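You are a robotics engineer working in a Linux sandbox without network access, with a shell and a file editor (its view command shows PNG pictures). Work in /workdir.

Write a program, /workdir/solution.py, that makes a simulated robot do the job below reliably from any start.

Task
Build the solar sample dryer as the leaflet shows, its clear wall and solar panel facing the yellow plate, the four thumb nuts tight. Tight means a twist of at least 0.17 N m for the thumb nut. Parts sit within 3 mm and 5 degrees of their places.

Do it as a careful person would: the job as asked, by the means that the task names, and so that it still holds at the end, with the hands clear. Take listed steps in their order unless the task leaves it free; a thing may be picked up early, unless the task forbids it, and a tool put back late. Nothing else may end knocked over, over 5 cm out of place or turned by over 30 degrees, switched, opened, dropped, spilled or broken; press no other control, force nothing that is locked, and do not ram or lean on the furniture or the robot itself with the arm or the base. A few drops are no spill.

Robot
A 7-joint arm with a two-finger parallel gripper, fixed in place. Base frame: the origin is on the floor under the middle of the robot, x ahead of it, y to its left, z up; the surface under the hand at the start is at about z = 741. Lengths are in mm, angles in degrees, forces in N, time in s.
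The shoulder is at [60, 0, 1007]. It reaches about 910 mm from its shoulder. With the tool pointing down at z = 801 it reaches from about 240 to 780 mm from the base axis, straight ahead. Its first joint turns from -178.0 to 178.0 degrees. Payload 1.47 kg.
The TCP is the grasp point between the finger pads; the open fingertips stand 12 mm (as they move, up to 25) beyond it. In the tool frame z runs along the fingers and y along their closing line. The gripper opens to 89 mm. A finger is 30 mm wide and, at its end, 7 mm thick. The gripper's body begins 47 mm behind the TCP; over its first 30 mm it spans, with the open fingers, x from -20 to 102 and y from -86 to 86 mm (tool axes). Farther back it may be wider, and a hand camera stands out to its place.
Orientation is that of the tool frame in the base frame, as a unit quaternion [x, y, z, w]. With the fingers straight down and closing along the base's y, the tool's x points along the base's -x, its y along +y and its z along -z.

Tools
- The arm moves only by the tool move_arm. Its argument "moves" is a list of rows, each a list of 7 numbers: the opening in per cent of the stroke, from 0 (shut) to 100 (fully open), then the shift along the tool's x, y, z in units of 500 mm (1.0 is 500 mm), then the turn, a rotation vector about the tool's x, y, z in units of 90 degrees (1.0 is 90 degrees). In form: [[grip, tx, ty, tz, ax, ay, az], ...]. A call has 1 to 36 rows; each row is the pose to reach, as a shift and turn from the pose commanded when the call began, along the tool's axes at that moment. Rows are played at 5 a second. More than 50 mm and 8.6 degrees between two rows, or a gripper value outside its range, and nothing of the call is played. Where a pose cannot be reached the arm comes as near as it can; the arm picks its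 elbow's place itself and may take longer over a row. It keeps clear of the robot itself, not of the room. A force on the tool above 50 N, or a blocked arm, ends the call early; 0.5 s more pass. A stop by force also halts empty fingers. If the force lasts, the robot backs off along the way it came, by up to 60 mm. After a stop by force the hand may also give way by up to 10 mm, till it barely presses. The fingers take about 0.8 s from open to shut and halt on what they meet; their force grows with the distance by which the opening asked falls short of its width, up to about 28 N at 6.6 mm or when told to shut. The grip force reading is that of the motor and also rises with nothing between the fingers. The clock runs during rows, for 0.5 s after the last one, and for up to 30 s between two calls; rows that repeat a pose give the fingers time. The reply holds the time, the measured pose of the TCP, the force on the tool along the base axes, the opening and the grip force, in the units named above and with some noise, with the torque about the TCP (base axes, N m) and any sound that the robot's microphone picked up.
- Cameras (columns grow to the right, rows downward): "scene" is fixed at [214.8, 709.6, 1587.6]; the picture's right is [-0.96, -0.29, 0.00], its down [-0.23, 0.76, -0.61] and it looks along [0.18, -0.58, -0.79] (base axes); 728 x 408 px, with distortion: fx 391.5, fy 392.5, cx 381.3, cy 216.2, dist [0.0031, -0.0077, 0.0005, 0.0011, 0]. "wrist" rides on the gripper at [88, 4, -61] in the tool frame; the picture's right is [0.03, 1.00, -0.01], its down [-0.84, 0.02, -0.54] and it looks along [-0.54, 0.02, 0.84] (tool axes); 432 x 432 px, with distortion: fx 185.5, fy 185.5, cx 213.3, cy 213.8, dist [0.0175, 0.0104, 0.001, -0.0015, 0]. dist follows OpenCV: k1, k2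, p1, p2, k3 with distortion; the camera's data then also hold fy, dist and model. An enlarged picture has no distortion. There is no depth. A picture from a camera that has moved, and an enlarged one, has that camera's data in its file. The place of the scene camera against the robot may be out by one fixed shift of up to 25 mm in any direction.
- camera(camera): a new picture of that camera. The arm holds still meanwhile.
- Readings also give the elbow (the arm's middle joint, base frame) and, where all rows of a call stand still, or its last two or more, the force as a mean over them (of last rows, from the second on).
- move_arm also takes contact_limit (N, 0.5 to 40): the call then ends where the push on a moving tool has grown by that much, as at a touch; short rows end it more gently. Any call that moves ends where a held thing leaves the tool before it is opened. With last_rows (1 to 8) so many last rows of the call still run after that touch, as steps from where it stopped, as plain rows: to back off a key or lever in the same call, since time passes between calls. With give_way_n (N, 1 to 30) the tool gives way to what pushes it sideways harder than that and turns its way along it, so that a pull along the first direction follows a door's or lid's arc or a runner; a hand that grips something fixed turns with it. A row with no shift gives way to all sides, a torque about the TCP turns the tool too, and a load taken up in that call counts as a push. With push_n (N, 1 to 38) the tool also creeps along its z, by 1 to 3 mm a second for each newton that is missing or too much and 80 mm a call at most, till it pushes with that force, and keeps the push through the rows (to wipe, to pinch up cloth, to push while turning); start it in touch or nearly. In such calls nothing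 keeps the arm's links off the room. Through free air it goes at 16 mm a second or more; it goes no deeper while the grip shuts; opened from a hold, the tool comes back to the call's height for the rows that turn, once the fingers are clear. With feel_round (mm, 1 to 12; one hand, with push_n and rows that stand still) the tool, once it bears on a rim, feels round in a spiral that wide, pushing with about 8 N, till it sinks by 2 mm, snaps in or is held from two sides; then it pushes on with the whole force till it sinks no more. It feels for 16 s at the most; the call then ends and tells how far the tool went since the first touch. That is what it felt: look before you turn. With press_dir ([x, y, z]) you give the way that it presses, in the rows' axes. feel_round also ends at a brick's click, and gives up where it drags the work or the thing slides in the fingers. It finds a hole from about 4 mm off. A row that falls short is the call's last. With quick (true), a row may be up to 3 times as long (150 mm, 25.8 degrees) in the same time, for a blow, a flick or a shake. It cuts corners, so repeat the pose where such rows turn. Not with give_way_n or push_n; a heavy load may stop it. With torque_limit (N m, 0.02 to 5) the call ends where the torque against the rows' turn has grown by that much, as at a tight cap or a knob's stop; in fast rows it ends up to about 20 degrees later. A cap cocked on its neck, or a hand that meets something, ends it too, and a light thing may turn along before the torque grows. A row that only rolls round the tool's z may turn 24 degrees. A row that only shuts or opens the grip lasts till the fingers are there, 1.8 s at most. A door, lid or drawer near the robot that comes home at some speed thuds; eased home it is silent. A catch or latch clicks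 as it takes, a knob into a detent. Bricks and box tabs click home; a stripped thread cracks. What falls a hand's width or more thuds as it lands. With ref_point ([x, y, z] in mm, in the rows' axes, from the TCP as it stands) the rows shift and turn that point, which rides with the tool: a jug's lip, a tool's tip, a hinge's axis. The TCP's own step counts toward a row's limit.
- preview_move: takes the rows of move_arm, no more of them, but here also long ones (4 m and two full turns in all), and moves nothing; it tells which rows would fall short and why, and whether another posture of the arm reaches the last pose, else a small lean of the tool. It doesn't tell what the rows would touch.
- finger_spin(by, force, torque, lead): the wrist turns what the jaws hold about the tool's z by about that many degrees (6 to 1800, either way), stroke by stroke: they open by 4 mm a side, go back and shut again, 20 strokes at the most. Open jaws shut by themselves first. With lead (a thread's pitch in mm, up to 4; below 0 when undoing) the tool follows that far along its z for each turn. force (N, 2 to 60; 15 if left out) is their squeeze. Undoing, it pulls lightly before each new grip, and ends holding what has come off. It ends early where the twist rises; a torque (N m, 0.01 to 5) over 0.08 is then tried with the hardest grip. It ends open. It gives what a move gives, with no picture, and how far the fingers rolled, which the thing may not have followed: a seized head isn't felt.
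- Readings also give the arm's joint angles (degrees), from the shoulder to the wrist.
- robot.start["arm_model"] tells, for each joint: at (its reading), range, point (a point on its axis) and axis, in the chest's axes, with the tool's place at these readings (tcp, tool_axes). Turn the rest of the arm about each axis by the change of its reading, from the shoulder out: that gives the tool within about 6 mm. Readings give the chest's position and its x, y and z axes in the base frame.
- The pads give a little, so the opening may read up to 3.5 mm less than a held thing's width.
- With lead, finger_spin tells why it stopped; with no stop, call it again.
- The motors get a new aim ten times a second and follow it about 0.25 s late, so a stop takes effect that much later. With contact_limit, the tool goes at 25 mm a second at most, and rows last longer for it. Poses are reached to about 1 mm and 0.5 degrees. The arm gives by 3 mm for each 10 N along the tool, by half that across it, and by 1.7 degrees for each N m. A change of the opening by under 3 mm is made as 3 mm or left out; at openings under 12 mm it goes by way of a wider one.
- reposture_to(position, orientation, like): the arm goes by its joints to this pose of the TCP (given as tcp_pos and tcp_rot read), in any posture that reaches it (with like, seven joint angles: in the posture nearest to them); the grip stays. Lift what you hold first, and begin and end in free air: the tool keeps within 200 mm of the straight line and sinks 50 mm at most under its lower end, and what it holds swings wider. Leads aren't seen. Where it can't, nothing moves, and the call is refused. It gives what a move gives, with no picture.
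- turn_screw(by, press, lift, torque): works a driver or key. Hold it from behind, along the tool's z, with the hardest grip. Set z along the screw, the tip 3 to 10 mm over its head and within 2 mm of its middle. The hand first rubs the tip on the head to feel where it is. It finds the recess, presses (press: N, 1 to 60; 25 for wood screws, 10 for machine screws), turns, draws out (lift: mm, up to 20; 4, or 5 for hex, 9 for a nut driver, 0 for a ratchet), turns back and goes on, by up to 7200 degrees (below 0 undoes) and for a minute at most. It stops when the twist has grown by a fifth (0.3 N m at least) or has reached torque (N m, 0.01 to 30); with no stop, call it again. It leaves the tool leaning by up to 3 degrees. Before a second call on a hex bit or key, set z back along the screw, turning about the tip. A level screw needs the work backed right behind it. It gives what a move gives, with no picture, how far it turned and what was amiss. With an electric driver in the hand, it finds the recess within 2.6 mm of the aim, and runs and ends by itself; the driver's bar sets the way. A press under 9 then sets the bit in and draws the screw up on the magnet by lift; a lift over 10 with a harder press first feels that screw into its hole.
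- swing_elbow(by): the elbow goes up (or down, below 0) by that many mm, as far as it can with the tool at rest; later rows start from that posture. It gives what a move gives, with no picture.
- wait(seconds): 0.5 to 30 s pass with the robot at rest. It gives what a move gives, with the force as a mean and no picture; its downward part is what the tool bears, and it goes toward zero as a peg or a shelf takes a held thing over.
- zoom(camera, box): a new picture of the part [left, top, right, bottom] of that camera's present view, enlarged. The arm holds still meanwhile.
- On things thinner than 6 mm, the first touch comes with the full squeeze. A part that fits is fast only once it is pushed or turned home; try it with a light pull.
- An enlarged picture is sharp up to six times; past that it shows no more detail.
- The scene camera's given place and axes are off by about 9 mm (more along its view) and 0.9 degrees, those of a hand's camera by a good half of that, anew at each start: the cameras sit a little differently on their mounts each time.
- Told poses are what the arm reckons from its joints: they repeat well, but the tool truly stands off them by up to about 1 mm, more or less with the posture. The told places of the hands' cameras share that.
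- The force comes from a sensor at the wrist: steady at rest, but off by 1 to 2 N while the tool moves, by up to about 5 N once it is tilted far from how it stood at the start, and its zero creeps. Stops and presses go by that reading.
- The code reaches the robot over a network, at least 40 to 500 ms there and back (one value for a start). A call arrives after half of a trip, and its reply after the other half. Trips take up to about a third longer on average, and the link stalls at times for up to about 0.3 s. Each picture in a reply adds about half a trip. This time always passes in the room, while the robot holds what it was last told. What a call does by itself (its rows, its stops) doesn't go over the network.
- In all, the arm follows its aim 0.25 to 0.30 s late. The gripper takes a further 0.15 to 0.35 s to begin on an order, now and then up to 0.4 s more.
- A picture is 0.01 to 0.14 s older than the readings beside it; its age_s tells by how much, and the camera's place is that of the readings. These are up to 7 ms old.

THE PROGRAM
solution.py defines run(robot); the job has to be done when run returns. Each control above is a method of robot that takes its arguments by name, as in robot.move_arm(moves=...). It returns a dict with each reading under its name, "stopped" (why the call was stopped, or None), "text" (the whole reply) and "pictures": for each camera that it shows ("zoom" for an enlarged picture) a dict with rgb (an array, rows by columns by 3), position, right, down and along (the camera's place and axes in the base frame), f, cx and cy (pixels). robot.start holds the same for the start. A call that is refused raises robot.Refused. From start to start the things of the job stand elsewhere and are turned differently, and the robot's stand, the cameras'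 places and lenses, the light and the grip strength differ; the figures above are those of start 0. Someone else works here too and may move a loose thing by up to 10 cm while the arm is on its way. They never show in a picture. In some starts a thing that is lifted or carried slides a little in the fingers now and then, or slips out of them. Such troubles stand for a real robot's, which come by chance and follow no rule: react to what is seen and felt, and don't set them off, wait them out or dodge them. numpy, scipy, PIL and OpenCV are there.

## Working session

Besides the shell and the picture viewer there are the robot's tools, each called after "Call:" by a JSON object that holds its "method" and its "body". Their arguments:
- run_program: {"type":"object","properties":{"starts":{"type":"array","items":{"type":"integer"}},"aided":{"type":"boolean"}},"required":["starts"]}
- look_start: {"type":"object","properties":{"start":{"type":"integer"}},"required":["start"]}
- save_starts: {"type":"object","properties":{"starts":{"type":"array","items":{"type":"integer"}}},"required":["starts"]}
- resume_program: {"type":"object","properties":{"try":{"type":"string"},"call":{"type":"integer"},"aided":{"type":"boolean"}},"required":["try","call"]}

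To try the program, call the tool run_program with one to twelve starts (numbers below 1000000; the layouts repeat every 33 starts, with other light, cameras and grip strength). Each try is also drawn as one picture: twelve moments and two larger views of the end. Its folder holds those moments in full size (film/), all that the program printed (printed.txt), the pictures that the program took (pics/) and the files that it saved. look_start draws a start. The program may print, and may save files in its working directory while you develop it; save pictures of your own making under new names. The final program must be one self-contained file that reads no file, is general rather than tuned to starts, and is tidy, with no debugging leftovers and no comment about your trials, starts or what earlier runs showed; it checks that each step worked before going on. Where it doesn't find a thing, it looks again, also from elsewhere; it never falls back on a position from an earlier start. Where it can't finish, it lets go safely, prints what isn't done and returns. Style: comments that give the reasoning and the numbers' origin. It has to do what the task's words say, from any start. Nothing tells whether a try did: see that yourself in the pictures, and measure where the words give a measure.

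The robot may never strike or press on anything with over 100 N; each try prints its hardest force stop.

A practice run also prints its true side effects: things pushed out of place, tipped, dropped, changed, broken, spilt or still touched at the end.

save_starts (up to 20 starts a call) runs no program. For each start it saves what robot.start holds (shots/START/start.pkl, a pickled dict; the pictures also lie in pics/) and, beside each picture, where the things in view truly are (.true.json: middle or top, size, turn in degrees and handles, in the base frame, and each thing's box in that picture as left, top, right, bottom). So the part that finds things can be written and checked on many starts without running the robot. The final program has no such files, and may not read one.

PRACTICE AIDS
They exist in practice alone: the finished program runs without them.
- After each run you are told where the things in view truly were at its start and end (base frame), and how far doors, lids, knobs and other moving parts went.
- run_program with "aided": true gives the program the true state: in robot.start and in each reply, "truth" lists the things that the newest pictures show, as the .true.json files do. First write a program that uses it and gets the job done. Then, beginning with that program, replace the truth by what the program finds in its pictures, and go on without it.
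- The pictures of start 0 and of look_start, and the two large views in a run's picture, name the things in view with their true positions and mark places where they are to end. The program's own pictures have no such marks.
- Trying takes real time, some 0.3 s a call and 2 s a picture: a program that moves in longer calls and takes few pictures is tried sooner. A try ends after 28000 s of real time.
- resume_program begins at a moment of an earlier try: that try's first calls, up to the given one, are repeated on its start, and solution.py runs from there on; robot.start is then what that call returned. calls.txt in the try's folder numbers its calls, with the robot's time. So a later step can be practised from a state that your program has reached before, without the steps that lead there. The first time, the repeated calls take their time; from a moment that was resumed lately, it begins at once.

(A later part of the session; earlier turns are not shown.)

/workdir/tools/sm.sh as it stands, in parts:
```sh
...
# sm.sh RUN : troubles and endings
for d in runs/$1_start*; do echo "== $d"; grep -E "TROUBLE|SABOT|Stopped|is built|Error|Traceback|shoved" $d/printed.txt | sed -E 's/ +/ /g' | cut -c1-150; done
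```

```bash
cd /workdir && cat src/j_job.py
```

```text
# The leaflet's steps: the part, its seat on the base, and the heights over the seat of the rims
# that it has to pass. A nut first comes to rest where the thread begins.
THREAD = 5.8
STEPS = [*[("post", shift(x, y, POCKET_FLOOR), [ROD_TOP - POCKET_FLOOR, DECK - POCKET_FLOOR]) for x, y in RODS],
         ("black wall", shift(0, 65, DECK), [EAVES - DECK]),
         *[("louvred wall", shift(x, 0, DECK) @ turn(z=90), [EAVES - DECK]) for x in (-85, 85)],
         *[("screen", shift(z=z), [EAVES - z]) for z in (DECK, DECK + SCREEN_HEIGHT)],
         ("clear wall", shift(0, -65, DECK), [EAVES - DECK]),
         ("roof", shift(z=EAVES), [ROD_TOP - EAVES]),
         *[("nut", shift(x, y, ROOF_TOP + THREAD), [ROD_TOP - ROOF_TOP - THREAD]) for x, y in RODS],
         ("fan", shift(z=ROOF_TOP), [14]),
         ("mast", shift(0, MAST_Y, ROOF_TOP), [20]),
         ("panel", shift(0, MAST_Y, ROOF_TOP + MAST_LENGTH - PANEL_BORE), [PANEL_BORE])]
# The rods have play in the roof, and the mast in its socket, so their tips are measured on their
# own: the shape, and its height over the seat of the part that goes onto it.
PINS = {"nut": ("rod", ROD_TOP - ROOF_TOP - THREAD), "panel": ("mast", PANEL_BORE - MAST_LENGTH)}
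TIGHT = 0.28  # N m: the 0.17 asked for, with a margin for the sensor's drift


class Job(Scout):
    def __init__(self, robot):
        super().__init__(robot)
        self.planner = None
        self.carry, self.origin = None, None  # of the held part
        self.suspect = None  # a place where things may no longer be as they were seen
        self.to_do = list(STEPS)

    # ----- taking hold -----

    def look_closely(self, thing, tool):
        """Measures a thing from two places on the way down to its grasp."""
        views = []
        for aside, height in ((45, 110), (0, 25)):
            self.hover(sidestep(thing.pose @ tool, aside), height)
            views.append(self.cameras.view("wrist", thing.skin, 18))
            before = copy.copy(thing)
            self.world.refit(thing, views, 10, 8)
            matches = [self.world.agreement(thing, [view]).match for view in views]
            log("look", thing.name, to_twist(inv(before.pose) @ thing.pose).round(1), np.array(matches))  #DBG
            if matches[-1] < max(Finder.FOUND, 0.5 * matches[0]):
                show("gone " + thing.name, views, [thing])  #DBG
                self.finder.doubted.append(before)
                self.world.things.remove(thing)
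                raise Trouble(f"the {thing.name} is not where it was seen", thing.middle)
        show("pick " + thing.name, views[-1:], [thing])  #DBG

    def reach_round(self, *way):
        """Brings the open fingers down round a part. Near the end they may touch the floor."""
        for poses in (way, way[len(way) // 2:]):  # a jerk of the arm can feel like a touch
            untouched = self.move(list(poses), contact_limit=6)
            if gap(way[-1], self.arm.pose)[0] < (4 if untouched else 2.5):
                return
            log("met", to_twist(inv(way[-1]) @ self.arm.pose), self.arm.force, self.arm.reply["stopped"])  #DBG
        raise Trouble("the fingers met something", way[-1][:3, 3])

    def edge_in(self, thing, grip, play):
        """The way round a part that is nearly as wide as the fingers open: one finger goes down
        beside it first and pushes it into line, and then the other one swings down."""
        ways = []
        for side in (-1, 1):
            tip = [0, side * STROKE / 2, fingertip(STROKE)]
            ways.append([grip @ shift(0, side * (y - play / 2), z) @ about(tip, turn(x=side * tilt))
                         for y, z, tilt in ((3, -15, 7), (3, -1, 7), (-1.5, -1, 7), (-2.5, -1, 0), (-2.5, 0, 0))])
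        return min(ways, key=lambda way: strain(way[1])**4 + min(
            9, self.planner.crowding(way[1], STROKE, self.world.besides(thing))))

    def pick(self, thing, carry):
        arm, play = self.arm, carry.openings[0] - carry.width
        arm.opening = carry.openings[0]
        self.look_closely(thing, carry.tool)
        grip = thing.pose @ carry.tool
        self.reach_round(*[withdrawn(grip, 25), grip] if play > 5 else self.edge_in(thing, grip, play))
        arm.set_opening(0)
        arm.rest()
        log("width", arm.width, carry.width, arm.force)  #DBG
        if not max(carry.width - 4.5, 0.5) < arm.width < carry.width + 1.5:  # the pads give by up to 3.5 mm
            arm.set_opening(carry.openings[0])
            raise Trouble(f"the fingers did not shut squarely on the {thing.name}", thing.middle)
        # The pads centre and align the part; along them it stays where it was.
        x, _, z = (inv(arm.pose) @ grip)[:3, 3]
        self.held, self.hold, self.held_width = thing, shift(x, 0, z) @ inv(carry.tool), arm.width
        self.carry, self.origin = carry, Place(None, thing.pose, [20])
        if 0.02 < abs(grip[2, 1]) < 0.15:  # leaning in its slot, a part would jam as it is drawn out
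            foot = thing.skin[thing.skin[:, 2] < thing.skin[:, 2].min() + 16].mean(0)
            self.move([about(foot, turn_onto(grip[:3, 1], grip[:3, 1] * [1, 1, 0])) @ arm.aim])
        clear = raised(arm.aim, 25)
        for size in (0.8, 1.5, 2.5):
            if self.move([clear], contact_limit=9):
                return
            log("caught", arm.force, arm.torque)  #DBG
            self.move([shift(x, y, 1) @ arm.aim for x, y in circling(size)])
        self.release()
        raise Trouble(f"the {thing.name} is caught", thing.middle)

    def release(self):
        self.part_with()
        self.arm.set_opening(self.carry.openings[1])
        self.arm.rest()
        self.arm.line(withdrawn(self.arm.aim, 25), 9)

    # ----- putting down -----

    def views_of(self, part, host):
        """Pictures of a part and its host's neighbourhood, on which the host is fitted anew."""
        points = part.skin
        if host:
            near = np.linalg.norm(host.skin[:, :2] - part.middle[:2], axis=1) < part.shape.radius + 40
            points = np.r_[points, host.skin[near]]
        views = [self.cameras.view(camera, points, 10) for camera in self.eyes]
        if part is self.held:
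            part.pose = self.arm.pose @ self.hold
        if host:
            before = host.pose  #DBG
            seen = self.world.refit(host, views, 4, 2)
            log("host", to_twist(inv(before) @ host.pose)[[0, 1, 2, 5]].round(1), np.array(seen[:2]))  #DBG
            if seen.match < Finder.EXPECTED:
                show("host gone", views, [part, host])  #DBG
                raise Trouble(f"the {host.name} is not where it was", host.middle)
        return views

    def sight(self, place):
        """Measures how the part lies in the fingers, where it may have slid, and where its host is."""
        part, world, arm = self.held, self.world, self.arm
        part.pose = arm.pose @ self.hold
        views = self.views_of(part, world.named(place.host)[0] if place.host else None)
        self.move([arm.aim])  # a fresh reading of the grip
        pads = part.pose @ inv(self.hold) @ shift(z=fingertip(arm.width) - 10)
        others, slides = world.round_about(part), ticks(18, 1.5)
        poses = variations(part.pose, pads, slides, [0], slides, [0], ticks(14, np.degrees(1.6 / part.shape.radius)), [0])
        fits = []
        for start in (part.pose, best_of(part.shape, views, poses, part.pose, others, 1.5)):
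            x, _ = fit_edges(part.shape, views, lambda x, _: pads @ from_twist(x) @ inv(pads) @ start,
                             (1, 0.3, 1, 0.3, 1.5, 0.3), others)
            pose = pads @ from_twist(x) @ inv(pads) @ start
            fits.append((agreement(part.shape, pose, views, others).match, pose))
        match, pose = fits[int(fits[1][0] > fits[0][0] + 0.03)]
        log("hold", to_twist(inv(pads) @ pose @ inv(part.pose) @ pads).round(1), fits[0][0], fits[1][0])  #DBG
        self.hold, part.pose = self.hold @ inv(part.pose) @ pose, pose
        show("over " + part.name, views, [part] + world.named(place.host))  #DBG
        if match < Finder.EXPECTED:
            raise Trouble(f"the {part.name} lies askew in the fingers", part.middle)
        return views

    def pin_offset(self, seat, views):
        """How far the tip that the held part goes onto stands off its due place, in the base's axes."""
        if seat.host != "base" or self.held.name not in PINS:
            return np.zeros(2)
        (name, height), base = PINS[self.held.name], self.world.dryer
        pin, foot = self.world.shapes[name], shift(*seat.pose[:3, 3] + height * self.world.scale * UP)
        x, share = fit_edges(pin, views, lambda x, _: base.pose @ foot @ from_twist(x),
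                             (0.7, 0.7, 0.1, 1.5, 1.5, 1.5), self.held.boxes, (2, 1.2, 0.8, 0.5))
        tip = pin.skin[:, 2].max() * UP
        log("pin", x, share); show("pin", views, [Thing(name, pin, base.pose @ foot @ from_twist(x))])  #DBG
        return apply(from_twist(x), tip)[:2] * (share > 0.2)

    def over(self, place, height):
        """The tool pose that holds the part so high over a place."""
        return raised(self.planner.where(place), height) @ inv(self.hold)

    def height_over(self, place):
        return (self.arm.pose @ self.hold - self.planner.where(place))[2] @ np.r_[self.held.shape.middle, 1]

    def descend(self, place):
        """Lowers the part until it touches. A stop takes 0.25 s, in which a fast hand would push
        the part through the fingers, so near the rims it goes by rows of 1.2 mm."""
        height, poses = self.height_over(place), []
        while height > -3:
            height -= max(1.2, min([30] + [height - rim - 3 for rim in [*place.rims, 0] if height > rim - 3]))
            poses.append(self.over(place, height))
        self.move(poses, contact_limit=3.5)
        log("down", to_twist(inv(self.planner.where(place)) @ self.arm.pose @ self.hold).round(1), self.arm.force)  #DBG

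    def rub(self, place, size):
        """Presses lightly and circles. A post's foot is moved by tilting it, as its rod guides its top."""
        pressed = self.over(place, self.height_over(place) - 1.2)
        tilting = self.held.name == "post" and self.height_over(place) < 20
        self.move([(about(pressed[:3, 3], turn(0.8 * x, 0.8 * y)) if tilting else shift(x, y)) @ pressed
                   for x, y in circling(size)])

    def put(self, place):
        """Sets the held part down at a place and lets go."""
        # Let go on the tip of its pin, or beside it, a part would fall off.
        delicate = self.held.name in PINS and place.host
        for retry in ((0, 0), (0, 0), (1.2, 0), (-1.2, 0), (0, 1.2), (0, -1.2)):
            self.travel(self.over(place, place.rims[0] + 25))
            aimed = place._replace(pose=shift(*self.pin_offset(place, self.sight(place)) + retry) @ place.pose)
            self.move(straight(self.arm.aim, self.over(aimed, place.rims[0] + 12), 8))
            for size in (0.9, 1.2, 1.6, None):
                self.descend(aimed)
                height = self.height_over(place)
                if (size == 1.2 and 2.5 < height < 14) or (delicate and height < 2.5):
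                    self.sight(place)  # it may have slid in the fingers
                if delicate and self.height_over(place) < -2.8:
                    break  # nothing bears it
                # A nut stands only 3 mm higher on the rod's tip; a rub settles a doubtful case.
                if self.height_over(place) < (1.2 if delicate and size == 0.9 else 2.3 if place.host else 8):
                    self.move([raised(self.arm.aim, 0.5)])
                    return self.release()
                if size:
                    self.rub(aimed, size)
            self.move([self.over(aimed, max(place.rims[0], self.height_over(place)) + 5)], contact_limit=9)
        raise Trouble(f"the {self.held.name} does not go in", self.held.middle)

    def put_back(self):
        """Empties the hand: where the part came from, or else on whatever lies below it."""
        try:
            if self.held:
                self.put(self.origin)
        except Trouble:
            if self.held:
                self.arm.line(raised(self.arm.aim, self.world.bench - self.arm.aim[2, 3]), contact_limit=4)
                self.release()

    def sits(self, part, seat):
        pose = self.planner.where(seat)
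        if part.name == "nut":  # anywhere along the thread
            pose = raised(pose, np.clip(part.pose[2, 3] - pose[2, 3], -THREAD, 1))
        distance, angle = part.off(pose)
        log("sits", part.name, to_twist(inv(pose) @ part.pose).round(1), distance, angle)  #DBG
        return distance < 2.7 and angle < (10 if part.name == "nut" else 4)

    def look_at_placed(self, part):
        # Seen edge-on, a wall doesn't show its height.
        self.hover(sidestep(self.arm.aim, 70 * part.name.endswith("wall")), 20)
        views = self.views_of(part, self.world.dryer)
        seen = self.world.refit(part, views)
        self.align_scene_camera(*views)
        log("placed", np.array(seen)); show("sits " + part.name, views, [part, self.world.dryer])  #DBG
        if seen.match < Finder.EXPECTED:
            raise Trouble(f"the {part.name} does not show where it was let go", part.middle)

    # ----- the nuts -----

    def grip_nut(self, pose):
        """Brings the open fingers round a nut on its rod, as upright as the arm can reach.
        Returns how far the tool leans."""
        world, bearing = self.world, bearing_of(pose[:3, 3])[0]
        options = [(lean, Grasp(turn(z=bearing), 24.4 * world.scale, 3.5, lean))
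                   for lean in sorted(range(-20, 31, 5), key=abs)]
        lean, grasp = next((option for option in options if effort(shift(*pose[:3, 3]) @ option[1].tool, 10) < 0.8),
                           options[-1])
        self.arm.opening = grasp.width + 15
        self.hover(shift(*pose[:3, 3]) @ grasp.tool, 20)
        self.reach_round(shift(*pose[:3, 3]) @ grasp.tool)
        return lean

    def run_down_leaning(self, axis):
        """finger_spin turns about the tool's axis. A leaning tool has to swing about the rod's."""
        arm, middle, opening = self.arm, self.arm.aim, self.arm.opening
        angles = [a for a in range(60, -61, -10) if strain(about(axis, turn(z=a)) @ middle) < 1]
        for _ in range(3000 // max(angles[0] - angles[-1], 30)):
            stroke = [about(axis, shift(z=(a - angles[0]) / 360) @ turn(z=a)) @ middle for a in angles]  # pitch 1 mm
            arm.play(stroke[::-1])
            arm.set_opening(0)
            free = arm.play(stroke, quick=True, torque_limit=0.12)
            arm.set_opening(opening)
            if not free:
                break
            middle = raised(middle, (angles[-1] - angles[0]) / 360)
        arm.play([middle])

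    def tighten(self, pose):
        """Turns the nut at that pose until the wrist feels the twist that is asked for."""
        arm = self.arm
        if abs(self.grip_nut(pose)) > 0:
            self.run_down_leaning(pose[:3, 3])
        for _ in range(5):  # a call ends after about three of the six turns
            reply = arm.note(self.robot.finger_spin(by=1800, force=15, torque=TIGHT, lead=1))
            log("spin", reply["stopped"], reply.get("fingers rolled"), arm.torque, [l for l in reply["text"].splitlines() if "sound" in l or "heard" in l])  #DBG
            if reply["stopped"]:
                break
        arm.aim = arm.pose
        arm.set_opening(arm.opening)
        arm.line(withdrawn(arm.aim, 20), 9)
        if "rose to the torque" not in (reply["stopped"] or ""):
            raise Trouble("a nut did not come tight", pose[:3, 3])

    def screw_down(self, nut, seat):
        """Tightens a nut that rests on its rod, and returns its final seat."""
        self.tighten(raised(self.planner.where(seat), nut.pose[2, 3] - self.planner.where(seat)[2, 3]))
        seat = seat._replace(pose=raised(seat.pose, -THREAD * self.world.scale))
        nut.pose = self.planner.where(seat)
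        self.look_at_placed(nut)
        log("nut down", np.array(nut.off(self.planner.where(seat))))  #DBG
        if nut.off(self.planner.where(seat))[0] > 2.7:
            raise Trouble("a nut is tight but not down on the roof", nut.middle)
        return seat

    # ----- the whole job -----

    def fit_part(self, name, seat):
        """Does the next thing that a part needs, and tells whether it is now built in."""
        world, goal = self.world, self.planner.where(seat)
        parts = sorted(world.named(name), key=lambda part: (  # a fallen one may lie in the others' way
            abs(part.pose[2, 2]) > 0.98 and part.skin[:, 2].min() < world.bench + 8,
            np.linalg.norm(part.middle - goal[:3, 3])))
        part = parts[0]
        if part.off(goal)[0] > 10 or not self.sits(part, seat):
            part, move = next(((p, m) for p in parts if (m := self.planner.next_move(p, seat))), (part, None))
            if move is None:
                raise Trouble(f"the {name} can't be got at", part.middle)
            self.planner.tried.append(move.path[0] if isinstance(move, Shove) else part.pose @ move.tool)
            if isinstance(move, Shove):
                self.shove(part, move)
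                return False
            self.pick(part, move)
            self.put(move.place)
            if move.place.host != "base":
                return False
            self.look_at_placed(part)
            if not self.sits(part, seat):
                raise Trouble(f"the {name} does not sit right", part.middle)
        world.join(part, (self.screw_down(part, seat) if name == "nut" else seat).pose)
        return True

    def make_room(self):
        """Sets aside a part that lies too near the base, and tells whether no more do."""
        order = [name for name, _, _ in STEPS]
        for part in self.world.named("screen", "nut", "fan", "mast", "panel"):
            earlier = self.world.named(*order[:order.index(part.name)])
            if len(self.planner.tried) < 6 and (move := self.planner.move_aside(part, earlier)):
                self.planner.tried.append(part.pose @ move.tool)
                self.pick(part, move)
                self.put(move.place)
                return False
        return True

    def shove(self, part, shove):
        path = inv(part.pose) @ shove.path  # it rides with the part, so that a close look corrects it
        self.arm.opening = STROKE
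        self.look_closely(part, path[0])
        self.arm.set_opening(0)
        self.hover(part.pose @ path[0], 10)
        self.reach_round(part.pose @ path[0])
        self.move(list(part.pose @ path), contact_limit=10)
        log("shoved", part.name, self.arm.force, self.arm.reply["stopped"])  #DBG
        self.move([shift(*shove.poses[-1][:3, :3] @ (6 * shove.back)) @ self.arm.aim], contact_limit=10)
        self.world.things.remove(part)
        self.move(straight(self.arm.aim, eased(self.arm.aim, self.arm.aim[2, 3] + 100), 20))
        self.suspect = apply(shove.poses[-1], part.shape.middle)

    def persist(self, action, *needed):
        """Repeats an action until it is done, taking stock after each trouble."""
        last = "it took too many moves"
        for _ in range(20):
            checkpoint(self)  #DBG
            try:
                if self.suspect is not None and self.planner:
                    point, self.suspect = self.suspect, None
                    self.look_round(point)
                self.search(needed)
                self.raise_elbow()
                if action() is not False:
                    return
            except (Trouble, self.robot.Refused) as trouble:
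                troubled(trouble)  #DBG
                last, self.suspect = str(trouble), getattr(trouble, "where", None)
                self.retries += 1
                self.put_back()
                self.arm.line(eased(self.arm.aim, self.world.bench + 200), 20)
        raise Hopeless(last)

    def build(self):
        world = self.world
        self.persist(self.calibrate_hand_camera)
        self.persist(self.survey)
        self.planner = Planner(world, self.cameras)
        self.persist(self.calibrate_scene_camera, "base")
        self.persist(self.make_room, "base")
        self.follow_leaflet()

    def follow_leaflet(self):
        world = self.world
        while self.to_do:
            name, pose, rims = self.to_do[0]
            log("STEP", name)  #DBG
            seat = Place("base", scaled(pose, world.scale), [rim * world.scale for rim in rims])
            self.persist(lambda: self.fit_part(name, seat), name, "base")
            if name == "nut" and not world.wanted["nut"]:
                for x, y in RODS:  # tightening one nut may have eased another
                    self.persist(lambda: self.tighten(world.dryer.pose @ scaled(shift(x, y, ROOF_TOP), world.scale)), "base")
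            self.to_do.pop(0)
            self.planner.tried.clear()
        self.hover(self.arm.aim, 80)


def run(robot):
    robot = Recorder(robot)  #DBG
    job = Job(robot)
    resume(job)  #DBG
    try:
        job.build()
        print("The dryer is built and its four nuts are tight.")
    except (Hopeless, Trouble, robot.Refused) as reason:
        left = ", ".join(name for name, _, _ in job.to_do) or "clearing the hand"
        print(f"Stopped, as {reason}. Not done: {left}.")
    print(" " * 3000)  #DBG
```

```bash
cd /workdir && cat src/i_look.py
```

```text
# ---------------------------------------------------------------------------------------------
# Getting about and looking round
# ---------------------------------------------------------------------------------------------

class Scout:
    def __init__(self, robot):
        self.robot = robot
        self.arm = Arm(robot)
        self.cameras = Cameras(robot, self.arm)
        self.world = World()
        self.finder = Finder(self.world)
        self.eyes = ["wrist"]  # the cameras that are calibrated
        self.held, self.hold, self.held_width = None, None, 0.0  # hold: the part's pose on the tool
        self.retries = 0  # each one moves the viewpoints, so that a second look shows something new
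        _S["job"] = self; note_truth(robot.start)  #DBG

    def move(self, poses, **options):
        """Plays poses like Arm.play, and raises Trouble if the held part has gone."""
        arrived = self.arm.play(poses, **options)
        if self.held and ("left the tool" in (self.arm.reply["stopped"] or "")
                          or self.arm.width < 0.4 * self.held_width):
            part = self.part_with()
            self.world.things.remove(part)
            raise Trouble(f"the {part.name} slipped out", part.middle)
        return arrived

    def part_with(self):
        part, self.held = self.held, None
        part.pose = self.arm.pose @ self.hold
        self.finder.let_go = copy.copy(part)
        return part

    def rooms(self, poses):
        """The room round the hand, and what it holds, at each of these poses."""
        boxes = self.cameras.hand(max(self.arm.width, self.arm.opening))
        body = Body(boxes + (placed(self.hold, self.held.shape.boxes) if self.held else []))
        return (self.world.room(body, pose, self.world.besides(self.held)) for pose in poses)

    def travel(self, goal):
        """Rises as far as needed, sweeps round the robot and comes down on the goal."""
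        start = self.arm.aim
        for height in min(start[2, 3], goal[2, 3]) + np.arange(0, 400, 25):
            up, down = ([end] + [eased(end, h) for h in np.arange(height, end[2, 3], -35)[::-1]]
                        for end in (start, goal))
            way = round_robot(up[-1], down[-1])
            if all(room > 20 for room in self.rooms(up[-1:] + way)):
                break
        sabotage(self, up[1:] + way + down[::-1] + [goal])  #DBG
        if not self.move(up[1:] + way + down[::-1] + [goal]):
            raise Trouble("the arm did not get where it was sent", self.arm.pose[:3, 3])
        if max(np.divide(gap(goal, self.arm.pose), (3, 1))) > 1: log("travel off", np.array(gap(goal, self.arm.pose)), self.arm.joints, posture(goal)[0])  #DBG

    def hover(self, pose, least):
        """Travels to the lowest free place that lies at least so far over a pose."""
        poses = [eased(raised(withdrawn(pose, 25), -25), pose[2, 3] + h) for h in range(least, 300, 12)]
        self.travel(next((p for p, room in zip(poses, self.rooms(poses)) if room > 12), poses[-1]))

    def place_camera(self, point, yaw, lean):
        """The tool pose that puts the hand's camera at that point."""
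        pose = pointing_down([0, 0, 0], yaw, lean)
        return shift(*point - apply(pose, self.cameras.mount[:3, 3])) @ pose

    def vantage(self, eye, target):
        """An easy tool pose with the camera at `eye`, in which the hand hides little round the target."""
        ring, hand = target + 90 * CORNERS * [1, 1, 0.3], self.cameras.hand(STROKE)

        def cost(pose):
            seen = apply(inv(pose @ self.cameras.mount), ring)
            lost = (np.abs(seen[:, :2]).max(1) > seen[:, 2]) | hidden(ring, eye, placed(pose, hand))
            return (lost.mean() + strain(pose)**4 + angle_between(seen.mean(0), UP) / 200
                    + np.abs(posture(pose)[0][[4, 6]]) @ [1 / 150, 1 / 400])

        return min((self.place_camera(eye, bearing_of(eye)[0] + roll, lean)
                    for roll in ticks(90, 30) for lean in range(0, 50, 8)), key=cost)

    def raise_elbow(self, aloft=False):
        """The arm picks its elbow's place itself. Once that has wandered, reach can't be foretold."""
        if abs(self.arm.joints[2]) > 25 or abs(self.arm.joints[4]) > 125:
            log("reposture", self.arm.joints)  #DBG
            bearing = to_polar(self.arm.aim)[0]
            high = self.place_camera(at_bearing(bearing, 500, self.world.bench + 420), bearing, 23)
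            if self.world.things and not aloft:
                with suppress(Trouble):  # with its elbow astray, the arm may fall a little short
                    self.travel(high)
            self.arm.reposture(high)

    def sweep(self, bearings, distance, height, lean, margin):
        """Pictures of the bench from an arc round the robot."""
        views = []
        for bearing in np.add(bearings, wrap(9 * self.retries, 24)):
            self.raise_elbow(aloft=bool(views))
            self.travel(self.place_camera(at_bearing(bearing, distance, self.world.bench + height), bearing, lean))
            views.append(self.cameras.view("wrist", at_bearing(bearing, distance, self.world.bench), margin))
            views[-1].doubt = 0.5  # the arm's own error changes along the arc
        return views

    def survey(self, fallen=False):
        """Takes stock of all that lies within reach."""
        self.arm.opening = STROKE
        views = (self.sweep(np.linspace(105, -75, 10), 430, 410, 12, 240)
                 + self.sweep(np.linspace(-75, 105, 15), 680, 450, 30, 255))
        keep("survey", self, views)  #DBG
        self.finder.take_stock(views, fallen)

    def look_round(self, point):
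        """Takes stock within 190 mm of a place, from its four sides and from above."""
        self.arm.opening = STROKE
        target, (bearing, distance), views = np.r_[point[:2], self.world.bench + 40], bearing_of(point), []
        places = [(-85, -70, 0), (-85, 70, 0), (0, 0, 0), (85, 70, 0), (85, -70, 0)]
        for aside, out, _ in apply(turn(z=wrap(19 * self.retries, 50)), places):
            eye = at_bearing(bearing + np.degrees(aside / max(distance, 300)), np.clip(distance, 310, 650) + out,
                             self.world.bench + 365)
            self.raise_elbow()
            self.hover(raised(self.vantage(eye, target), -30), 30)
            views.append(self.cameras.view("wrist", target, 175))
            views[-1].doubt = 0.3
        views += [self.cameras.view(camera, target, 150) for camera in self.eyes[1:]]
        keep("round", self, views)  #DBG
        self.finder.take_stock(views, fallen=True)
        show("round", views[2::3], self.world.things)  #DBG

    def search(self, names):
        """Looks in ever more places until nothing of those names is missing."""
        sides = [lambda x=x, y=y: self.world.named("base") and self.look_round(apply(self.world.dryer.pose, [x, y, 0]))
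                 for x, y in ((170, 0), (0, 150), (-170, 0), (0, -150))]  # the dryer hides what lies beside it
        looks = [lambda: self.survey(fallen=True), *sides]
        while missing := [name for name in names if name in self.world.missing()]:
            if not looks:
                raise Hopeless(f"the {missing[0]} was not found")
            self.retries += 1
            looks.pop(0)()

    def calibrate_hand_camera(self):
        """Finds the base, and from several sides of it the camera's true seat on the hand, the
        kit's scale and the bench's height."""
        world = self.world
        views = self.sweep(range(90, -61, -30), 500, 440, 23, 330)
        spotted = [(*self.finder.spot_base(view), view) for view in views]
        base, _, view = max(spotted, key=lambda entry: entry[1])
        if base is None:
            raise Trouble("the base was not found")
        ray = base.pose[:3, 3] - view.eye
        rough = shift(*view.eye + ray * (ROUGH_BENCH - view.eye[2]) / ray[2]) @ turn(z=heading(base.pose[:3, 0]))
        views, sightings = [], []
        for side, lean, out, height in ((0, 25, 0, 360), (-80, 20, 0, 350), (-130, 0, 90, 320), (0, 0, 70, 320),
                                        (0, 20, -90, 350), (80, 20, 0, 350), (130, 0, 90, 320), (30, 25, 0, 450)):
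            yaw = bearing_of(rough[:3, 3])[0] + side
            self.travel(self.place_camera(rough[:3, 3] + apply(turn(z=yaw), [out, 0, height]), yaw, lean))
            views.append(self.cameras.view("wrist", apply(rough, base.shape.skin), 25))
            views[-1].doubt = 0.3
            sightings.append(self.finder.spot_base(views[-1])[0])
        pairs = [(view, seen.pose) for view, seen in zip(views, sightings) if seen and max(gap(rough, seen.pose)) < 60]
        if len(pairs) < 4:
            raise Trouble("the base was not seen from enough sides")

        def place(x, view):
            """x: the camera's error (six numbers), the base's shift and turn, and its growth."""
            return (view.pose @ inv(from_twist(x[:6])) @ inv(view.pose)
                    @ rough @ shift(*x[6:9]) @ turn(z=x[9]) @ np.diag([1 + x[10]] * 3 + [1]))

        def misses(x):
            corners = CORNERS * [85, 65, 20] + 40 * UP
            return np.r_[np.ravel([view.project(apply(place(x, view), corners)) - view.project(apply(pose, corners))
                                   for view, pose in pairs]), x / spread]

        spread = np.array([6, 6, 9, 0.6, 0.6, 0.6, 15, 15, 10, 5, 0.04])
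        first = least_squares(misses, np.zeros(11), loss="soft_l1", x_scale=spread).x
        x, share = fit_edges(base.shape, views, lambda x, view: place(first + x, view), spread, [], (2.5, 1.5, 1, 0.6, 0.4))
        x += first
        log("cal", x, share, len(pairs), [round(s[1]) for s in spotted])  #DBG
        if share < 0.3:
            raise Trouble("the pictures of the base do not agree")
        pose = rough @ shift(*x[6:9]) @ turn(z=x[9])
        self.cameras.correction["wrist"] = from_twist(x[:6])
        world.set_sizes(world.scale * (1 + x[10]), pose[2, 3])
        world.things, world.rear = [Thing("base", world.shapes["base"], pose)], pose[:3, 1]

    def calibrate_scene_camera(self):
        """Corrects the scene camera's pose until it sees things where the hand's camera does."""
        world, cameras = self.world, self.cameras
        base, marks = world.dryer, world.named("rack", "roof", "screen", "holder", "post")
        everything = base.shape
        for thing in marks:
            everything = everything.joined(thing.shape, inv(base.pose) @ thing.pose)
        others = [b for thing in world.besides(base) if thing not in marks for b in thing.boxes]

        def correct(shape, views, start, spread, hiding):
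            frame = shift(*start[:3, 3] - views[0].eye) @ views[0].pose
            for view in views:
                view.doubt = 0.01 if view is views[0] else 0.7
            x, share = fit_edges(shape, views, lambda x, _: frame @ from_twist(x) @ inv(frame) @ start, spread,
                                 hiding, (4, 3, 2, 1.5, 1, 0.6))
            seen = frame @ from_twist(x) @ inv(frame) @ start
            cameras.correction["scene"] = (cameras.correction["scene"] @ inv(views[0].pose)
                                           @ base.pose @ inv(seen) @ views[0].pose)
            log("scene", x, share)  #DBG
            return share > 0.25

        bearing = bearing_of(base.middle)[0]
        away = np.sign(wrap(bearing - bearing_of(cameras.lenses["scene"]["position"])[0]))
        for aside in (60, -60, 100):  # places for the arm, to be out of the picture
            cameras.correction["scene"] = np.eye(4)
            self.travel(from_polar([np.clip(bearing + away * aside, -90, 115), 440, world.bench + 340, 0, 0, 0]))
            view = cameras.view("scene", base.skin, 55)
            poses = variations(base.pose, view.pose, ticks(60, 2), ticks(60, 2), ticks(25, 25), [0], [0], [0])
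            start = best_of(base.shape, [view], poses, base.pose, world.round_about(base), 2)
            if correct(base.shape, [view], start, (5, 5, 15, 1, 1, 1), world.round_about(base)):
                views = [cameras.view("scene", thing.skin, 20) for thing in [base] + world.named("rack", "roof", "screen")]
                if correct(everything, views, base.pose, (1, 1, 5, 0.4, 0.4, 0.2), others):
                    self.eyes.append("scene")
                    return

    def align_scene_camera(self, wrist, scene=None):
        """Keeps the scene camera in step with the hand's one, whose sight a held part may block.
        Half of each difference is taken, which averages over the arm's postures."""
        world, dryer = self.world, self.world.dryer
        if scene and world.agreement(dryer, [wrist]).sureness > Finder.FOUND:
            scene.doubt = 0.01
            x, share = fit_edges(dryer.shape, [scene], lambda x, _: shift(*x) @ dryer.pose, (1, 1, 1),
                                 world.round_about(dryer), (2.5, 1.5, 1, 0.6))
            log("align", x, share)  #DBG
            if share > 0.3:
                self.cameras.correction["scene"] @= inv(scene.pose) @ shift(*-x / 2) @ scene.pose
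```

```bash
cd /workdir && for s in 37 42 45; do echo == $s; grep -E "align|nut down|STEP (roof|nut)" runs/026_start$s/printed.txt | sed -E 's/ +/ /g' | cut -c1-100 | head -34; done
```

```text
== 37
 275.7 align [-0.34 0.49 -1.01] 0.61
 357.9 align [ 0.04 0.85 -0.93] 0.75
 392.0 align [ 0.05 0.22 -0.01] 0.69
 424.3 align [-0.25 1.59 -1.49] 0.72
 460.5 align [-0.22 0.64 -0.24] 0.66
 496.3 align [ 0.02 0.51 -0.49] 0.66
 732.7 align [ 0.14 -0.37 -0.24] 0.62
 732.7 STEP roof
 769.1 STEP nut
 802.0 align [-0.64 0.31 0.1 ] 0.66
 970.4 align [-0.09 -0.21 -0.47] 0.69
 970.4 nut down [0.34 0.04]
 970.4 STEP nut
1310.0 nut down [3.42 0.07]
1406.2 nut down [4.18 0.09]
1515.8 nut down [3.9 0.09]
1557.4 nut down [3.99 0.08]
1594.9 nut down [3.8 0.08]
1633.2 nut down [3.78 0.07]
1671.9 nut down [3.83 0.08]
1732.2 nut down [4.41 0.08]
1773.5 nut down [3.84 0.09]
1812.3 nut down [3.97 0.08]
1872.2 nut down [4.19 0.08]
== 42
 250.4 align [-0.45 -0.36 0.24] 0.62
 429.2 align [-1. 0.62 1.65] 0.7
 471.8 align [-0.76 0.2 0.61] 0.7
 515.6 align [0.49 0.38 0.36] 0.7
 558.1 align [ 0.36 -0.36 -0.49] 0.67
 600.6 align [ 0.24 -0.49 -0.45] 0.67
 694.1 align [-0.11 -0.2 -0.09] 0.65
 694.1 STEP roof
 734.2 STEP nut
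 875.9 align [-0.37 0.32 -0.42] 0.69
1009.7 align [0.27 0.21 0.5 ] 0.7
1009.7 nut down [0.4 0.03]
1009.7 STEP nut
1065.0 align [0.5 0.4 0.82] 0.69
1198.4 nut down [2.08 0.03]
1198.4 STEP nut
1324.8 align [-0.12 1.12 2.61] 0.66
1457.4 nut down [4.76 0.01]
1504.5 nut down [4.27 0.02]
1551.3 nut down [4.21 0.02]
1599.5 nut down [3.67 0.02]
1646.5 nut down [4.04 0.02]
1693.0 nut down [4.09 0.02]
1743.1 nut down [4.14 0.01]
1789.1 nut down [4.31 0.02]
1835.8 nut down [4.27 0.02]
1882.5 nut down [4.1 0.03]
1929.0 nut down [4.39 0.02]
== 45
 225.3 align [-0.28 0.17 0.26] 0.71
 425.7 align [-0.69 1.33 1.13] 0.69
 466.1 align [0.25 0.27 0.18] 0.7
 509.6 align [ 0.07 -0.05 0.5 ] 0.7
 552.6 align [-0.29 0.26 -0.23] 0.63
 590.6 align [-0.13 0.15 -0.35] 0.64
 628.8 align [ 0.12 -0.32 -0.18] 0.63
 628.8 STEP roof
 663.4 STEP nut
 821.5 align [ 0.2 -0.14 0.26] 0.63
 962.8 align [ 0.46 -0.13 0.24] 0.58
 962.8 nut down [0.49 0.11]
 962.8 STEP nut
 999.9 align [ 1.12 1.19 -0.07] 0.69
1141.9 nut down [3.01 0.12]
1184.4 nut down [5.61 0.13]
1228.6 nut down [5.61 0.13]
1268.1 nut down [5.65 0.13]
1309.0 nut down [5.28 0.14]
1349.7 nut down [5.57 0.15]
1389.7 nut down [5.6 0.14]
1429.9 nut down [5.18 0.14]
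1469.3 nut down [5.37 0.15]
1513.4 nut down [5.18 0.16]
1553.9 nut down [5.12 0.14]
```

```bash
cd /workdir && cat src/d_view.py src/f_world.py
```

```text
# ---------------------------------------------------------------------------------------------
# Pictures, and fitting a shape's edges to them
# ---------------------------------------------------------------------------------------------

def camera_pose(picture):
    pose = shift(*picture["position"])
    axes = np.column_stack([picture["right"], picture["down"], picture["along"]])
    pose[:3, :3] = Rotation.from_matrix(axes).as_matrix()
    return pose


def packed(image):
    """Values between -4 and 4 in 16 bits, as a survey holds many pictures at once."""
    return np.rint(image * 2**13).astype(np.int16)


def sample(image, pixels, method=cv2.INTER_LINEAR):
    """A packed image's values at an (n, m, 2) array of pixels; zero outside the picture."""
    return cv2.remap(image, pixels.astype(np.float32), None, method) * np.float32(2**-13)


def slopes(tones, blur):
    smooth = cv2.GaussianBlur(tones, (0, 0), blur)
    return cv2.Scharr(smooth, -1, 1, 0, scale=1 / 32), cv2.Scharr(smooth, -1, 0, 1, scale=1 / 32)


def edge_code(tones, blur, floor):
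    """Per pixel, cosine and sine of twice the slope's direction, fading out on weak slopes.

    Doubling the angle drops the sign of the contrast, which the light decides. Dividing by the
    neighbourhood's energy thins strong edges and quietens wood grain.
    """
    gx, gy = slopes(tones, blur)
    xx, yy, xy = (gx * gx).sum(2), (gy * gy).sum(2), (gx * gy).sum(2)
    energy = 0.7 * (xx + yy) + 0.6 * cv2.GaussianBlur(xx + yy, (0, 0), 2.5 * blur) + floor**2
    return packed(np.dstack([(xx - yy) / energy, 2 * xy / energy]))


def doubled(normals):
    c, s = normals[..., 0], normals[..., 1]
    return np.stack([c * c - s * s, 2 * c * s], -1)


class View:
    """An enlarged, so undistorted, picture. `robot` are the robot's boxes when it was taken."""

    def __init__(self, picture, correction, robot, doubt):
        self.rgb = picture["rgb"]
        self.pose = camera_pose(picture) @ correction
        self.f, self.centre = picture["f"], np.array([picture["cx"], picture["cy"]]) - 0.5
        self.size = np.array(self.rgb.shape[1::-1])
        self.robot = robot
        self.doubt = doubt  # how far off the camera's place may be, mm
        gx, gy = slopes(self.tones, 0.9)
        self.gx, self.gy = packed(gx), packed(gy)
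        self.grain = max(float(np.percentile(np.sqrt((gx**2 + gy**2).sum(2)), 35)), 1e-3)
        self.free = packed(np.pad(np.ones(self.size[::-1] - 8), 4))  # where edges count

    @property
    def tones(self):
        """On a log scale an edge is as strong in the shade as in the sun."""
        return np.log(self.rgb.astype(np.float32) + 40)

    @property
    def eye(self):
        return self.pose[:3, 3]

    @cached_property
    def fine_code(self):
        return edge_code(self.tones, 1.0, 2.2 * self.grain)

    @cached_property
    def coarse_code(self):
        return edge_code(self.tones, 1.6, 1.5 * self.grain)

    @cached_property
    def strokes(self):
        """The picture's straight edges, each as the two rays through its ends."""
        red, green, _ = cv2.split(self.tones)
        layers = (125 * (self.tones.mean(2) - np.log(40)),
                  cv2.GaussianBlur(128 + 400 * (red - green - np.median(red - green)), (0, 0), 1))
        finder = cv2.createLineSegmentDetector(quant=1.2)
        found = [finder.detect(np.clip(layer, 0, 255).astype(np.uint8))[0] for layer in layers]
        ends = np.concatenate([np.zeros((0, 2, 2))] + [f.reshape(-1, 2, 2) for f in found if f is not None])
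        ends = ends[np.linalg.norm(ends[:, 0] - ends[:, 1], axis=1) > 5]
        return unit(np.insert((ends - self.centre) / self.f, 2, 1, axis=2)) @ self.pose[:3, :3].T

    def match(self, points, directions, code):
        """How well edges (sets of points and directions in the camera's axes) lie on those of the
        picture, and the weight of each: its length as seen, or nothing where edges don't count."""
        pixels = self.pixels(points)
        seen = directions[..., :2] - points[..., :2] * (directions[..., 2:] / np.maximum(points[..., 2:], 1))
        length = np.hypot(seen[..., 0], seen[..., 1]) + 1e-6
        match = -sample(code, pixels) * doubled(seen / length[..., None])
        return match[..., 0] + match[..., 1], length * sample(self.free, pixels)

    def without(self, shape, pose, others):
        """This view, with the edges of that shape no longer counting."""
        _, pixels, normals = self.edges(shape, pose, others)
        view = copy.copy(self)
        view.free = self.free.copy()
        runs = normals[:, ::-1] * [0.5, -0.5] * shape.spacing * self.pixels_per_mm(apply(pose, shape.middle))
        cv2.polylines(view.free, np.rint(np.stack([pixels - runs, pixels + runs], 1)).astype(np.int32), False, 0, 2)
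        return view

    def pixels(self, local):
        return self.centre + self.f * local[..., :2] / np.maximum(local[..., 2:], 1)

    def project(self, points):
        return self.pixels(apply(inv(self.pose), points))

    def shows(self, points, boxes=()):
        pixels = self.project(points)
        inside = np.all((pixels > 3) & (pixels < self.size - 4), axis=1)
        inside[inside] = ~hidden(points[inside], self.eye, self.robot)
        # An edge that rests on one of the boxes still shows, though a fit may sink it a little.
        inside[inside] = ~hidden(points[inside] + 2 * unit(self.eye - points[inside]), self.eye, boxes)
        return inside

    def colours(self, points, boxes=()):
        """The colours of those of the points that show."""
        columns, rows = np.rint(self.project(points[self.shows(points, boxes)])).astype(int).T
        return self.rgb[rows, columns].astype(float)

    def edges(self, shape, pose, others):
        """The shape's edge points that show (in its own axes), their pixels and pixel normals."""
        edges = shape.edges_from(apply(np.linalg.inv(pose), self.eye))
        edges = edges[self.shows(apply(pose, edges[:, :3]), others)]
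        pixels = self.project(apply(pose, edges[:, :3]))
        ahead = self.project(apply(pose, edges[:, :3] + 0.1 * edges[:, 3:]))
        return edges[:, :3], pixels, unit(ahead - pixels)[:, ::-1] * [1, -1]

    def nearest_edges(self, pixels, normals, reach):
        """For each pixel, how far along its normal the likeliest edge lies, and how clear it is."""
        steps = np.arange(-np.ceil(reach) - 0.5, np.ceil(reach) + 1, 0.5)
        track = pixels[:, None] + steps[:, None] * normals[:, None]
        gx, gy = (sample(g, track, cv2.INTER_CUBIC) for g in (self.gx, self.gy))
        nx, ny = normals[:, None, :1], normals[:, None, 1:]
        across, along = ((gx * nx + gy * ny)**2).sum(2), ((gx * ny - gy * nx)**2).sum(2)
        # A faint ripple beside a strong edge is the camera's sharpening.
        rival = cv2.dilate(across, np.ones((1, 13)))
        clear = (across / (across + 6 * along + 0.03 * rival + (2.5 * self.grain)**2))[:, 1:-1]
        before, here, after = across[:, :-2], across[:, 1:-1], across[:, 2:]
        clear = clear * ((here > before) & (here >= after) & (clear > 0.3))
        best = (clear * np.exp(-1.5 * (steps[1:-1] / reach)**2)).argmax(1)
        rows = np.arange(len(pixels))
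        a, b, c = (np.sqrt(v[rows, best]) for v in (before, here, after))
        between = np.clip((a - c) / (2 * (a - 2 * b + c) - 1e-12), -1, 1)
        return steps[1:-1][best] + 0.5 * between, clear[rows, best]

    def pixels_per_mm(self, point):
        return self.f / max(apply(inv(self.pose), point)[2], 20)


def fit_edges(shape, views, place, spread, others, reaches=(1.5, 1.0, 0.6, 0.4)):
    """Finds the numbers x for which the shape at place(x, view) lies on the pictures' edges.

    spread: how far each number is expected to be from zero. reaches: how far (mm) each round
    looks for edges. Each camera may also shift by its doubt. Returns x and the share of the
    expected edges that were found.
    """
    count = len(spread)
    spread = np.r_[spread, np.repeat([view.doubt for view in views], 3)]
    x, share = np.zeros(len(spread)), 0.0  # in units of the spread

    def pose_in(x, k):
        x = x * spread
        return shift(*x[count + 3 * k:count + 3 * k + 3]) @ place(x[:count], views[k])

    for reach in reaches:
        found = []
        for k, view in enumerate(views):
            pose = pose_in(x, k)
            points, pixels, normals = view.edges(shape, pose, others)
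            if len(points) < 8:
                continue
            scale = view.pixels_per_mm(apply(pose, points.mean(0)))
            window = max(1.5, reach * scale)
            offset, clear = view.nearest_edges(pixels, normals, window)
            slope = np.zeros((len(points), len(x)))
            for i in [*range(count), *range(count + 3 * k, count + 3 * k + 3)]:
                nudged = view.project(apply(pose_in(x + 0.01 * np.eye(len(x))[i], k), points))
                slope[:, i] = ((nudged - pixels) * normals).sum(1) / 0.01
            # Errors of neighbouring points go together, so each counts as a rather rough reading.
            noise = np.hypot(0.8, 0.3 * scale)
            found.append(np.c_[offset, clear, np.tile([window, noise], (len(points), 1)), slope])
        if not found:
            break
        found = np.concatenate(found)
        (offset, clear, window, noise), slope = found[:, :4].T, found[:, 4:]
        step = np.zeros(len(x))
        for tolerance in (2.0, 1.0, 0.5, 0.35):
            miss = (offset - slope @ step) / window
            weight = clear / (1 + (miss / tolerance)**2)**2 / noise**2
            step = np.linalg.solve(slope.T * weight @ slope + np.eye(len(x)),
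                                   slope.T @ (weight * offset) - x)
        x += step
        share = float(np.mean(clear * (np.abs(offset - slope @ step) < 0.8 * window)))
    return (x * spread)[:count], share


Agreement = namedtuple("Agreement", "match sights sureness evidence")


def agreement(shape, pose, views, others):
    """How well the shape's edges lie on those of the pictures (0 is chance, about 0.7 a clear
    sight), how much of the shape shows, counted in whole sights, the two in one number, and how
    much edge the shape explains."""
    total, weight, sights = np.zeros(3), np.full(3, 1e-6), 0.0
    for view in views:
        edges = shape.edges_from(apply(inv(pose), view.eye))
        shown = view.shows(apply(pose, edges[:, :3]), others)
        if shown.any():
            seen, edges = inv(view.pose) @ pose, edges[None, shown]
            match, length = view.match(apply(seen, edges[..., :3]), edges[..., 3:] @ seen[:3, :3].T, view.fine_code)
            axis = np.abs(edges[0, :, 3:]).argmax(1)
            total += np.bincount(axis, (match * length)[0], 3)
            weight += np.bincount(axis, length[0], 3)
            sights += np.count_nonzero(length) / len(shown)
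    # The three axes count nearly alike; else any long line would pass for a long part.
    match = np.average(total / weight, weights=weight / (weight + 20 * sights + 1))
    return Agreement(match, sights, match * sights / (sights + 0.3), total.sum() - 0.25 * weight.sum())


def best_of(shape, views, poses, nominal, others, coarseness):
    """The pose, of many near the nominal one, whose edges best match the pictures."""
    poses, total = np.asarray(poses, np.float32), np.zeros(len(poses))
    for view in views:
        points, _, normals = view.edges(shape, nominal, others)
        if len(points) < 8:
            continue
        every = len(points) // 160 + 1
        blur = max(0.9, 0.4 * coarseness * view.pixels_per_mm(apply(nominal, points.mean(0))))
        code = edge_code(view.tones, blur, 2.2 * view.grain / blur)
        seen = inv(view.pose).astype(np.float32) @ poses
        local = points[::every].astype(np.float32) @ seen[:, :3, :3].transpose(0, 2, 1)
        match = sample(code, view.pixels(local + seen[:, None, :3, 3])) * doubled(normals[::every])
        total += every * match.sum((1, 2))
    return poses[total.argmax()].astype(float) if total.max() > 0 else nominal


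def variations(pose, frame, *ticks):
    """The pose moved by every combination of six lists of shifts and turns in that frame."""
    twists = np.array(list(itertools.product(*ticks)), float)
    return frame @ from_twists(twists[:, :3], twists[:, 3:]) @ (inv(frame) @ pose)


def ticks(limit, step):
    count = int(round(limit / step))
    return np.arange(-count, count + 1) * step


# ---------------------------------------------------------------------------------------------
# What stands where
# ---------------------------------------------------------------------------------------------

class Thing:
    def __init__(self, name, shape, pose):
        self.name, self.shape, self.pose = name, shape, pose

    @property
    def boxes(self):
        return placed(self.pose, self.shape.boxes)

    @property
    def skin(self):
        return apply(self.pose, self.shape.skin)

    @property
    def middle(self):
        return apply(self.pose, self.shape.middle)

    def nearest_rest(self):
        """The third row of the resting pose that is most like the thing's, and its tilt from that."""
        turns = symmetries(self.name, self.shape)
        ups = np.array([(rest @ s)[2] for rest in rests(self.name, self.shape) for s in turns])
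        tilts = angle_between(ups[:, :3], self.pose[2, :3])
        return ups[tilts.argmin()], tilts.min()

    def off(self, pose):
        """How far, in mm and degrees, the thing is from lying as it would at that pose."""
        angle = min(gap(pose, self.pose @ s)[1] for s in symmetries(self.name, self.shape))
        return (np.linalg.norm(self.middle - apply(pose, self.shape.middle)),
                angle_between(pose[:3, 2], self.pose[:3, 2]) if self.name == "nut" else angle)


class Body:
    """What moves with the tool, in the tool's axes: the hand and perhaps a part."""

    def __init__(self, boxes):
        self.boxes, self.skin = boxes, skin(boxes, 16)
        self.corners = np.insert(skin(boxes, 1000), 3, 1, axis=1).T


class World:
    AMPLE = 30.0  # more room than this is never asked for

    def __init__(self):
        self.things, self.wanted = [], dict(KIT)
        self.rear = None  # the direction away from the base's yellow plate
        self.set_sizes(0.96, ROUGH_BENCH)

    def set_sizes(self, scale, bench):
        self.scale, self.bench, self.shapes = scale, bench, make_shapes(scale)

    def named(self, *names):
        return [thing for thing in self.things if thing.name in names]

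    def besides(self, thing):
        return [other for other in self.things if other is not thing]

    def missing(self):
        return [name for name, count in self.wanted.items() if len(self.named(name)) < count]

    @property
    def dryer(self):
        """The base, with all that has been built on it."""
        return self.named("base")[0]

    def join(self, thing, seat):
        self.things.remove(thing)
        self.wanted[thing.name] -= 1
        self.dryer.shape = self.shapes["base"] = self.dryer.shape.joined(thing.shape, seat)

    def round_about(self, thing):
        """The boxes of the other things that are near enough to hide some of this one."""
        return [b for other in self.besides(thing)
                if np.linalg.norm(other.middle - thing.middle) < other.shape.radius + thing.shape.radius + 80
                for b in other.boxes]

    def room(self, body, pose, things):
        """The least distance of the body at that pose from the bench and those things."""
        points = apply(pose, body.skin)
        room = min(self.AMPLE, points[:, 2].min() - self.bench)
        for thing in things:
            shape, local = thing.shape, apply(inv(thing.pose), points)
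            near = local[(np.abs(local - shape.middle) < shape.size / 2 + max(room, 0) + 10).all(1)]
            if len(near):
                room = min(room, distances(near, shape.boxes).min(),
                           distances(apply(inv(pose) @ thing.pose, shape.skin), body.boxes).min())
        return room

    def floors(self):
        """The level faces that are wide enough to lie on, each as its middle and radius."""
        return [(self.bench * UP, np.inf)] + [
            (apply(frame, half * UP), np.hypot(*half[:2])) for thing in self.things if thing.name != "fan"
            for frame, half in thing.boxes if frame[2, 2] > 0.999 and min(half[:2]) > 20]

    def at_rest(self, thing):
        """The thing's pose made exact, if it lies level on a floor within what a fit can tell."""
        up, tilt = thing.nearest_rest()
        pose = thing.pose @ about(thing.shape.middle, turn_onto(up[:3], thing.pose[2, :3]))
        above = min((pose[2, 3] - up[3] - middle[2] for middle, radius in self.floors()
                     if np.hypot(*(thing.middle - middle)[:2]) < radius), key=abs)
        if thing.name == "base" or (tilt < np.degrees(2 / thing.shape.radius) and abs(above) < 2.5):
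            return raised(pose, -above)
        return None

    def poise(self, thing):
        """How likely a thing is to lie as it does: by itself, leaning on another, or with no prop."""
        if thing.nearest_rest()[1] < 6:
            return 1.0
        return 0.87 if distances(thing.skin, self.round_about(thing)).min() < 7 else 0.6

    def agreement(self, thing, views):
        return agreement(thing.shape, thing.pose, views, self.round_about(thing))

    def fit(self, thing, views, spread, reaches=(1.5, 1.0, 0.6, 0.4)):
        def place(x, _):
            return about(thing.middle, from_twist(x)) @ thing.pose

        x, _ = fit_edges(thing.shape, views, place, spread, self.round_about(thing), reaches)
        thing.pose = place(x, None)

    def refit(self, thing, views, reach=0.0, swing=0.0):
        """Fits a thing anew, searching `reach` mm and `swing` degrees round its pose."""
        if reach:
            step = max(1.0, reach / 12)
            shifts, turns = ticks(reach, step), ticks(swing, np.degrees(step / np.hypot(*thing.shape.size[:2] / 2)))
            poses = variations(thing.pose, shift(*thing.middle), shifts, shifts, [0], [0], [0], turns)
            thing.pose = best_of(thing.shape, views, poses, thing.pose, self.round_about(thing), step)
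        if thing.name not in ("base", "rack"):
            self.fit(thing, views, (3, 3, 2, 3, 3, 3), (2.5, 1.5, 1.0, 0.6))
        level = self.at_rest(thing)
        if level is not None:
            thing.pose = level
            self.fit(thing, views, (2, 2, 0.3, 0.05, 0.05, 2))
        return self.agreement(thing, views)
```

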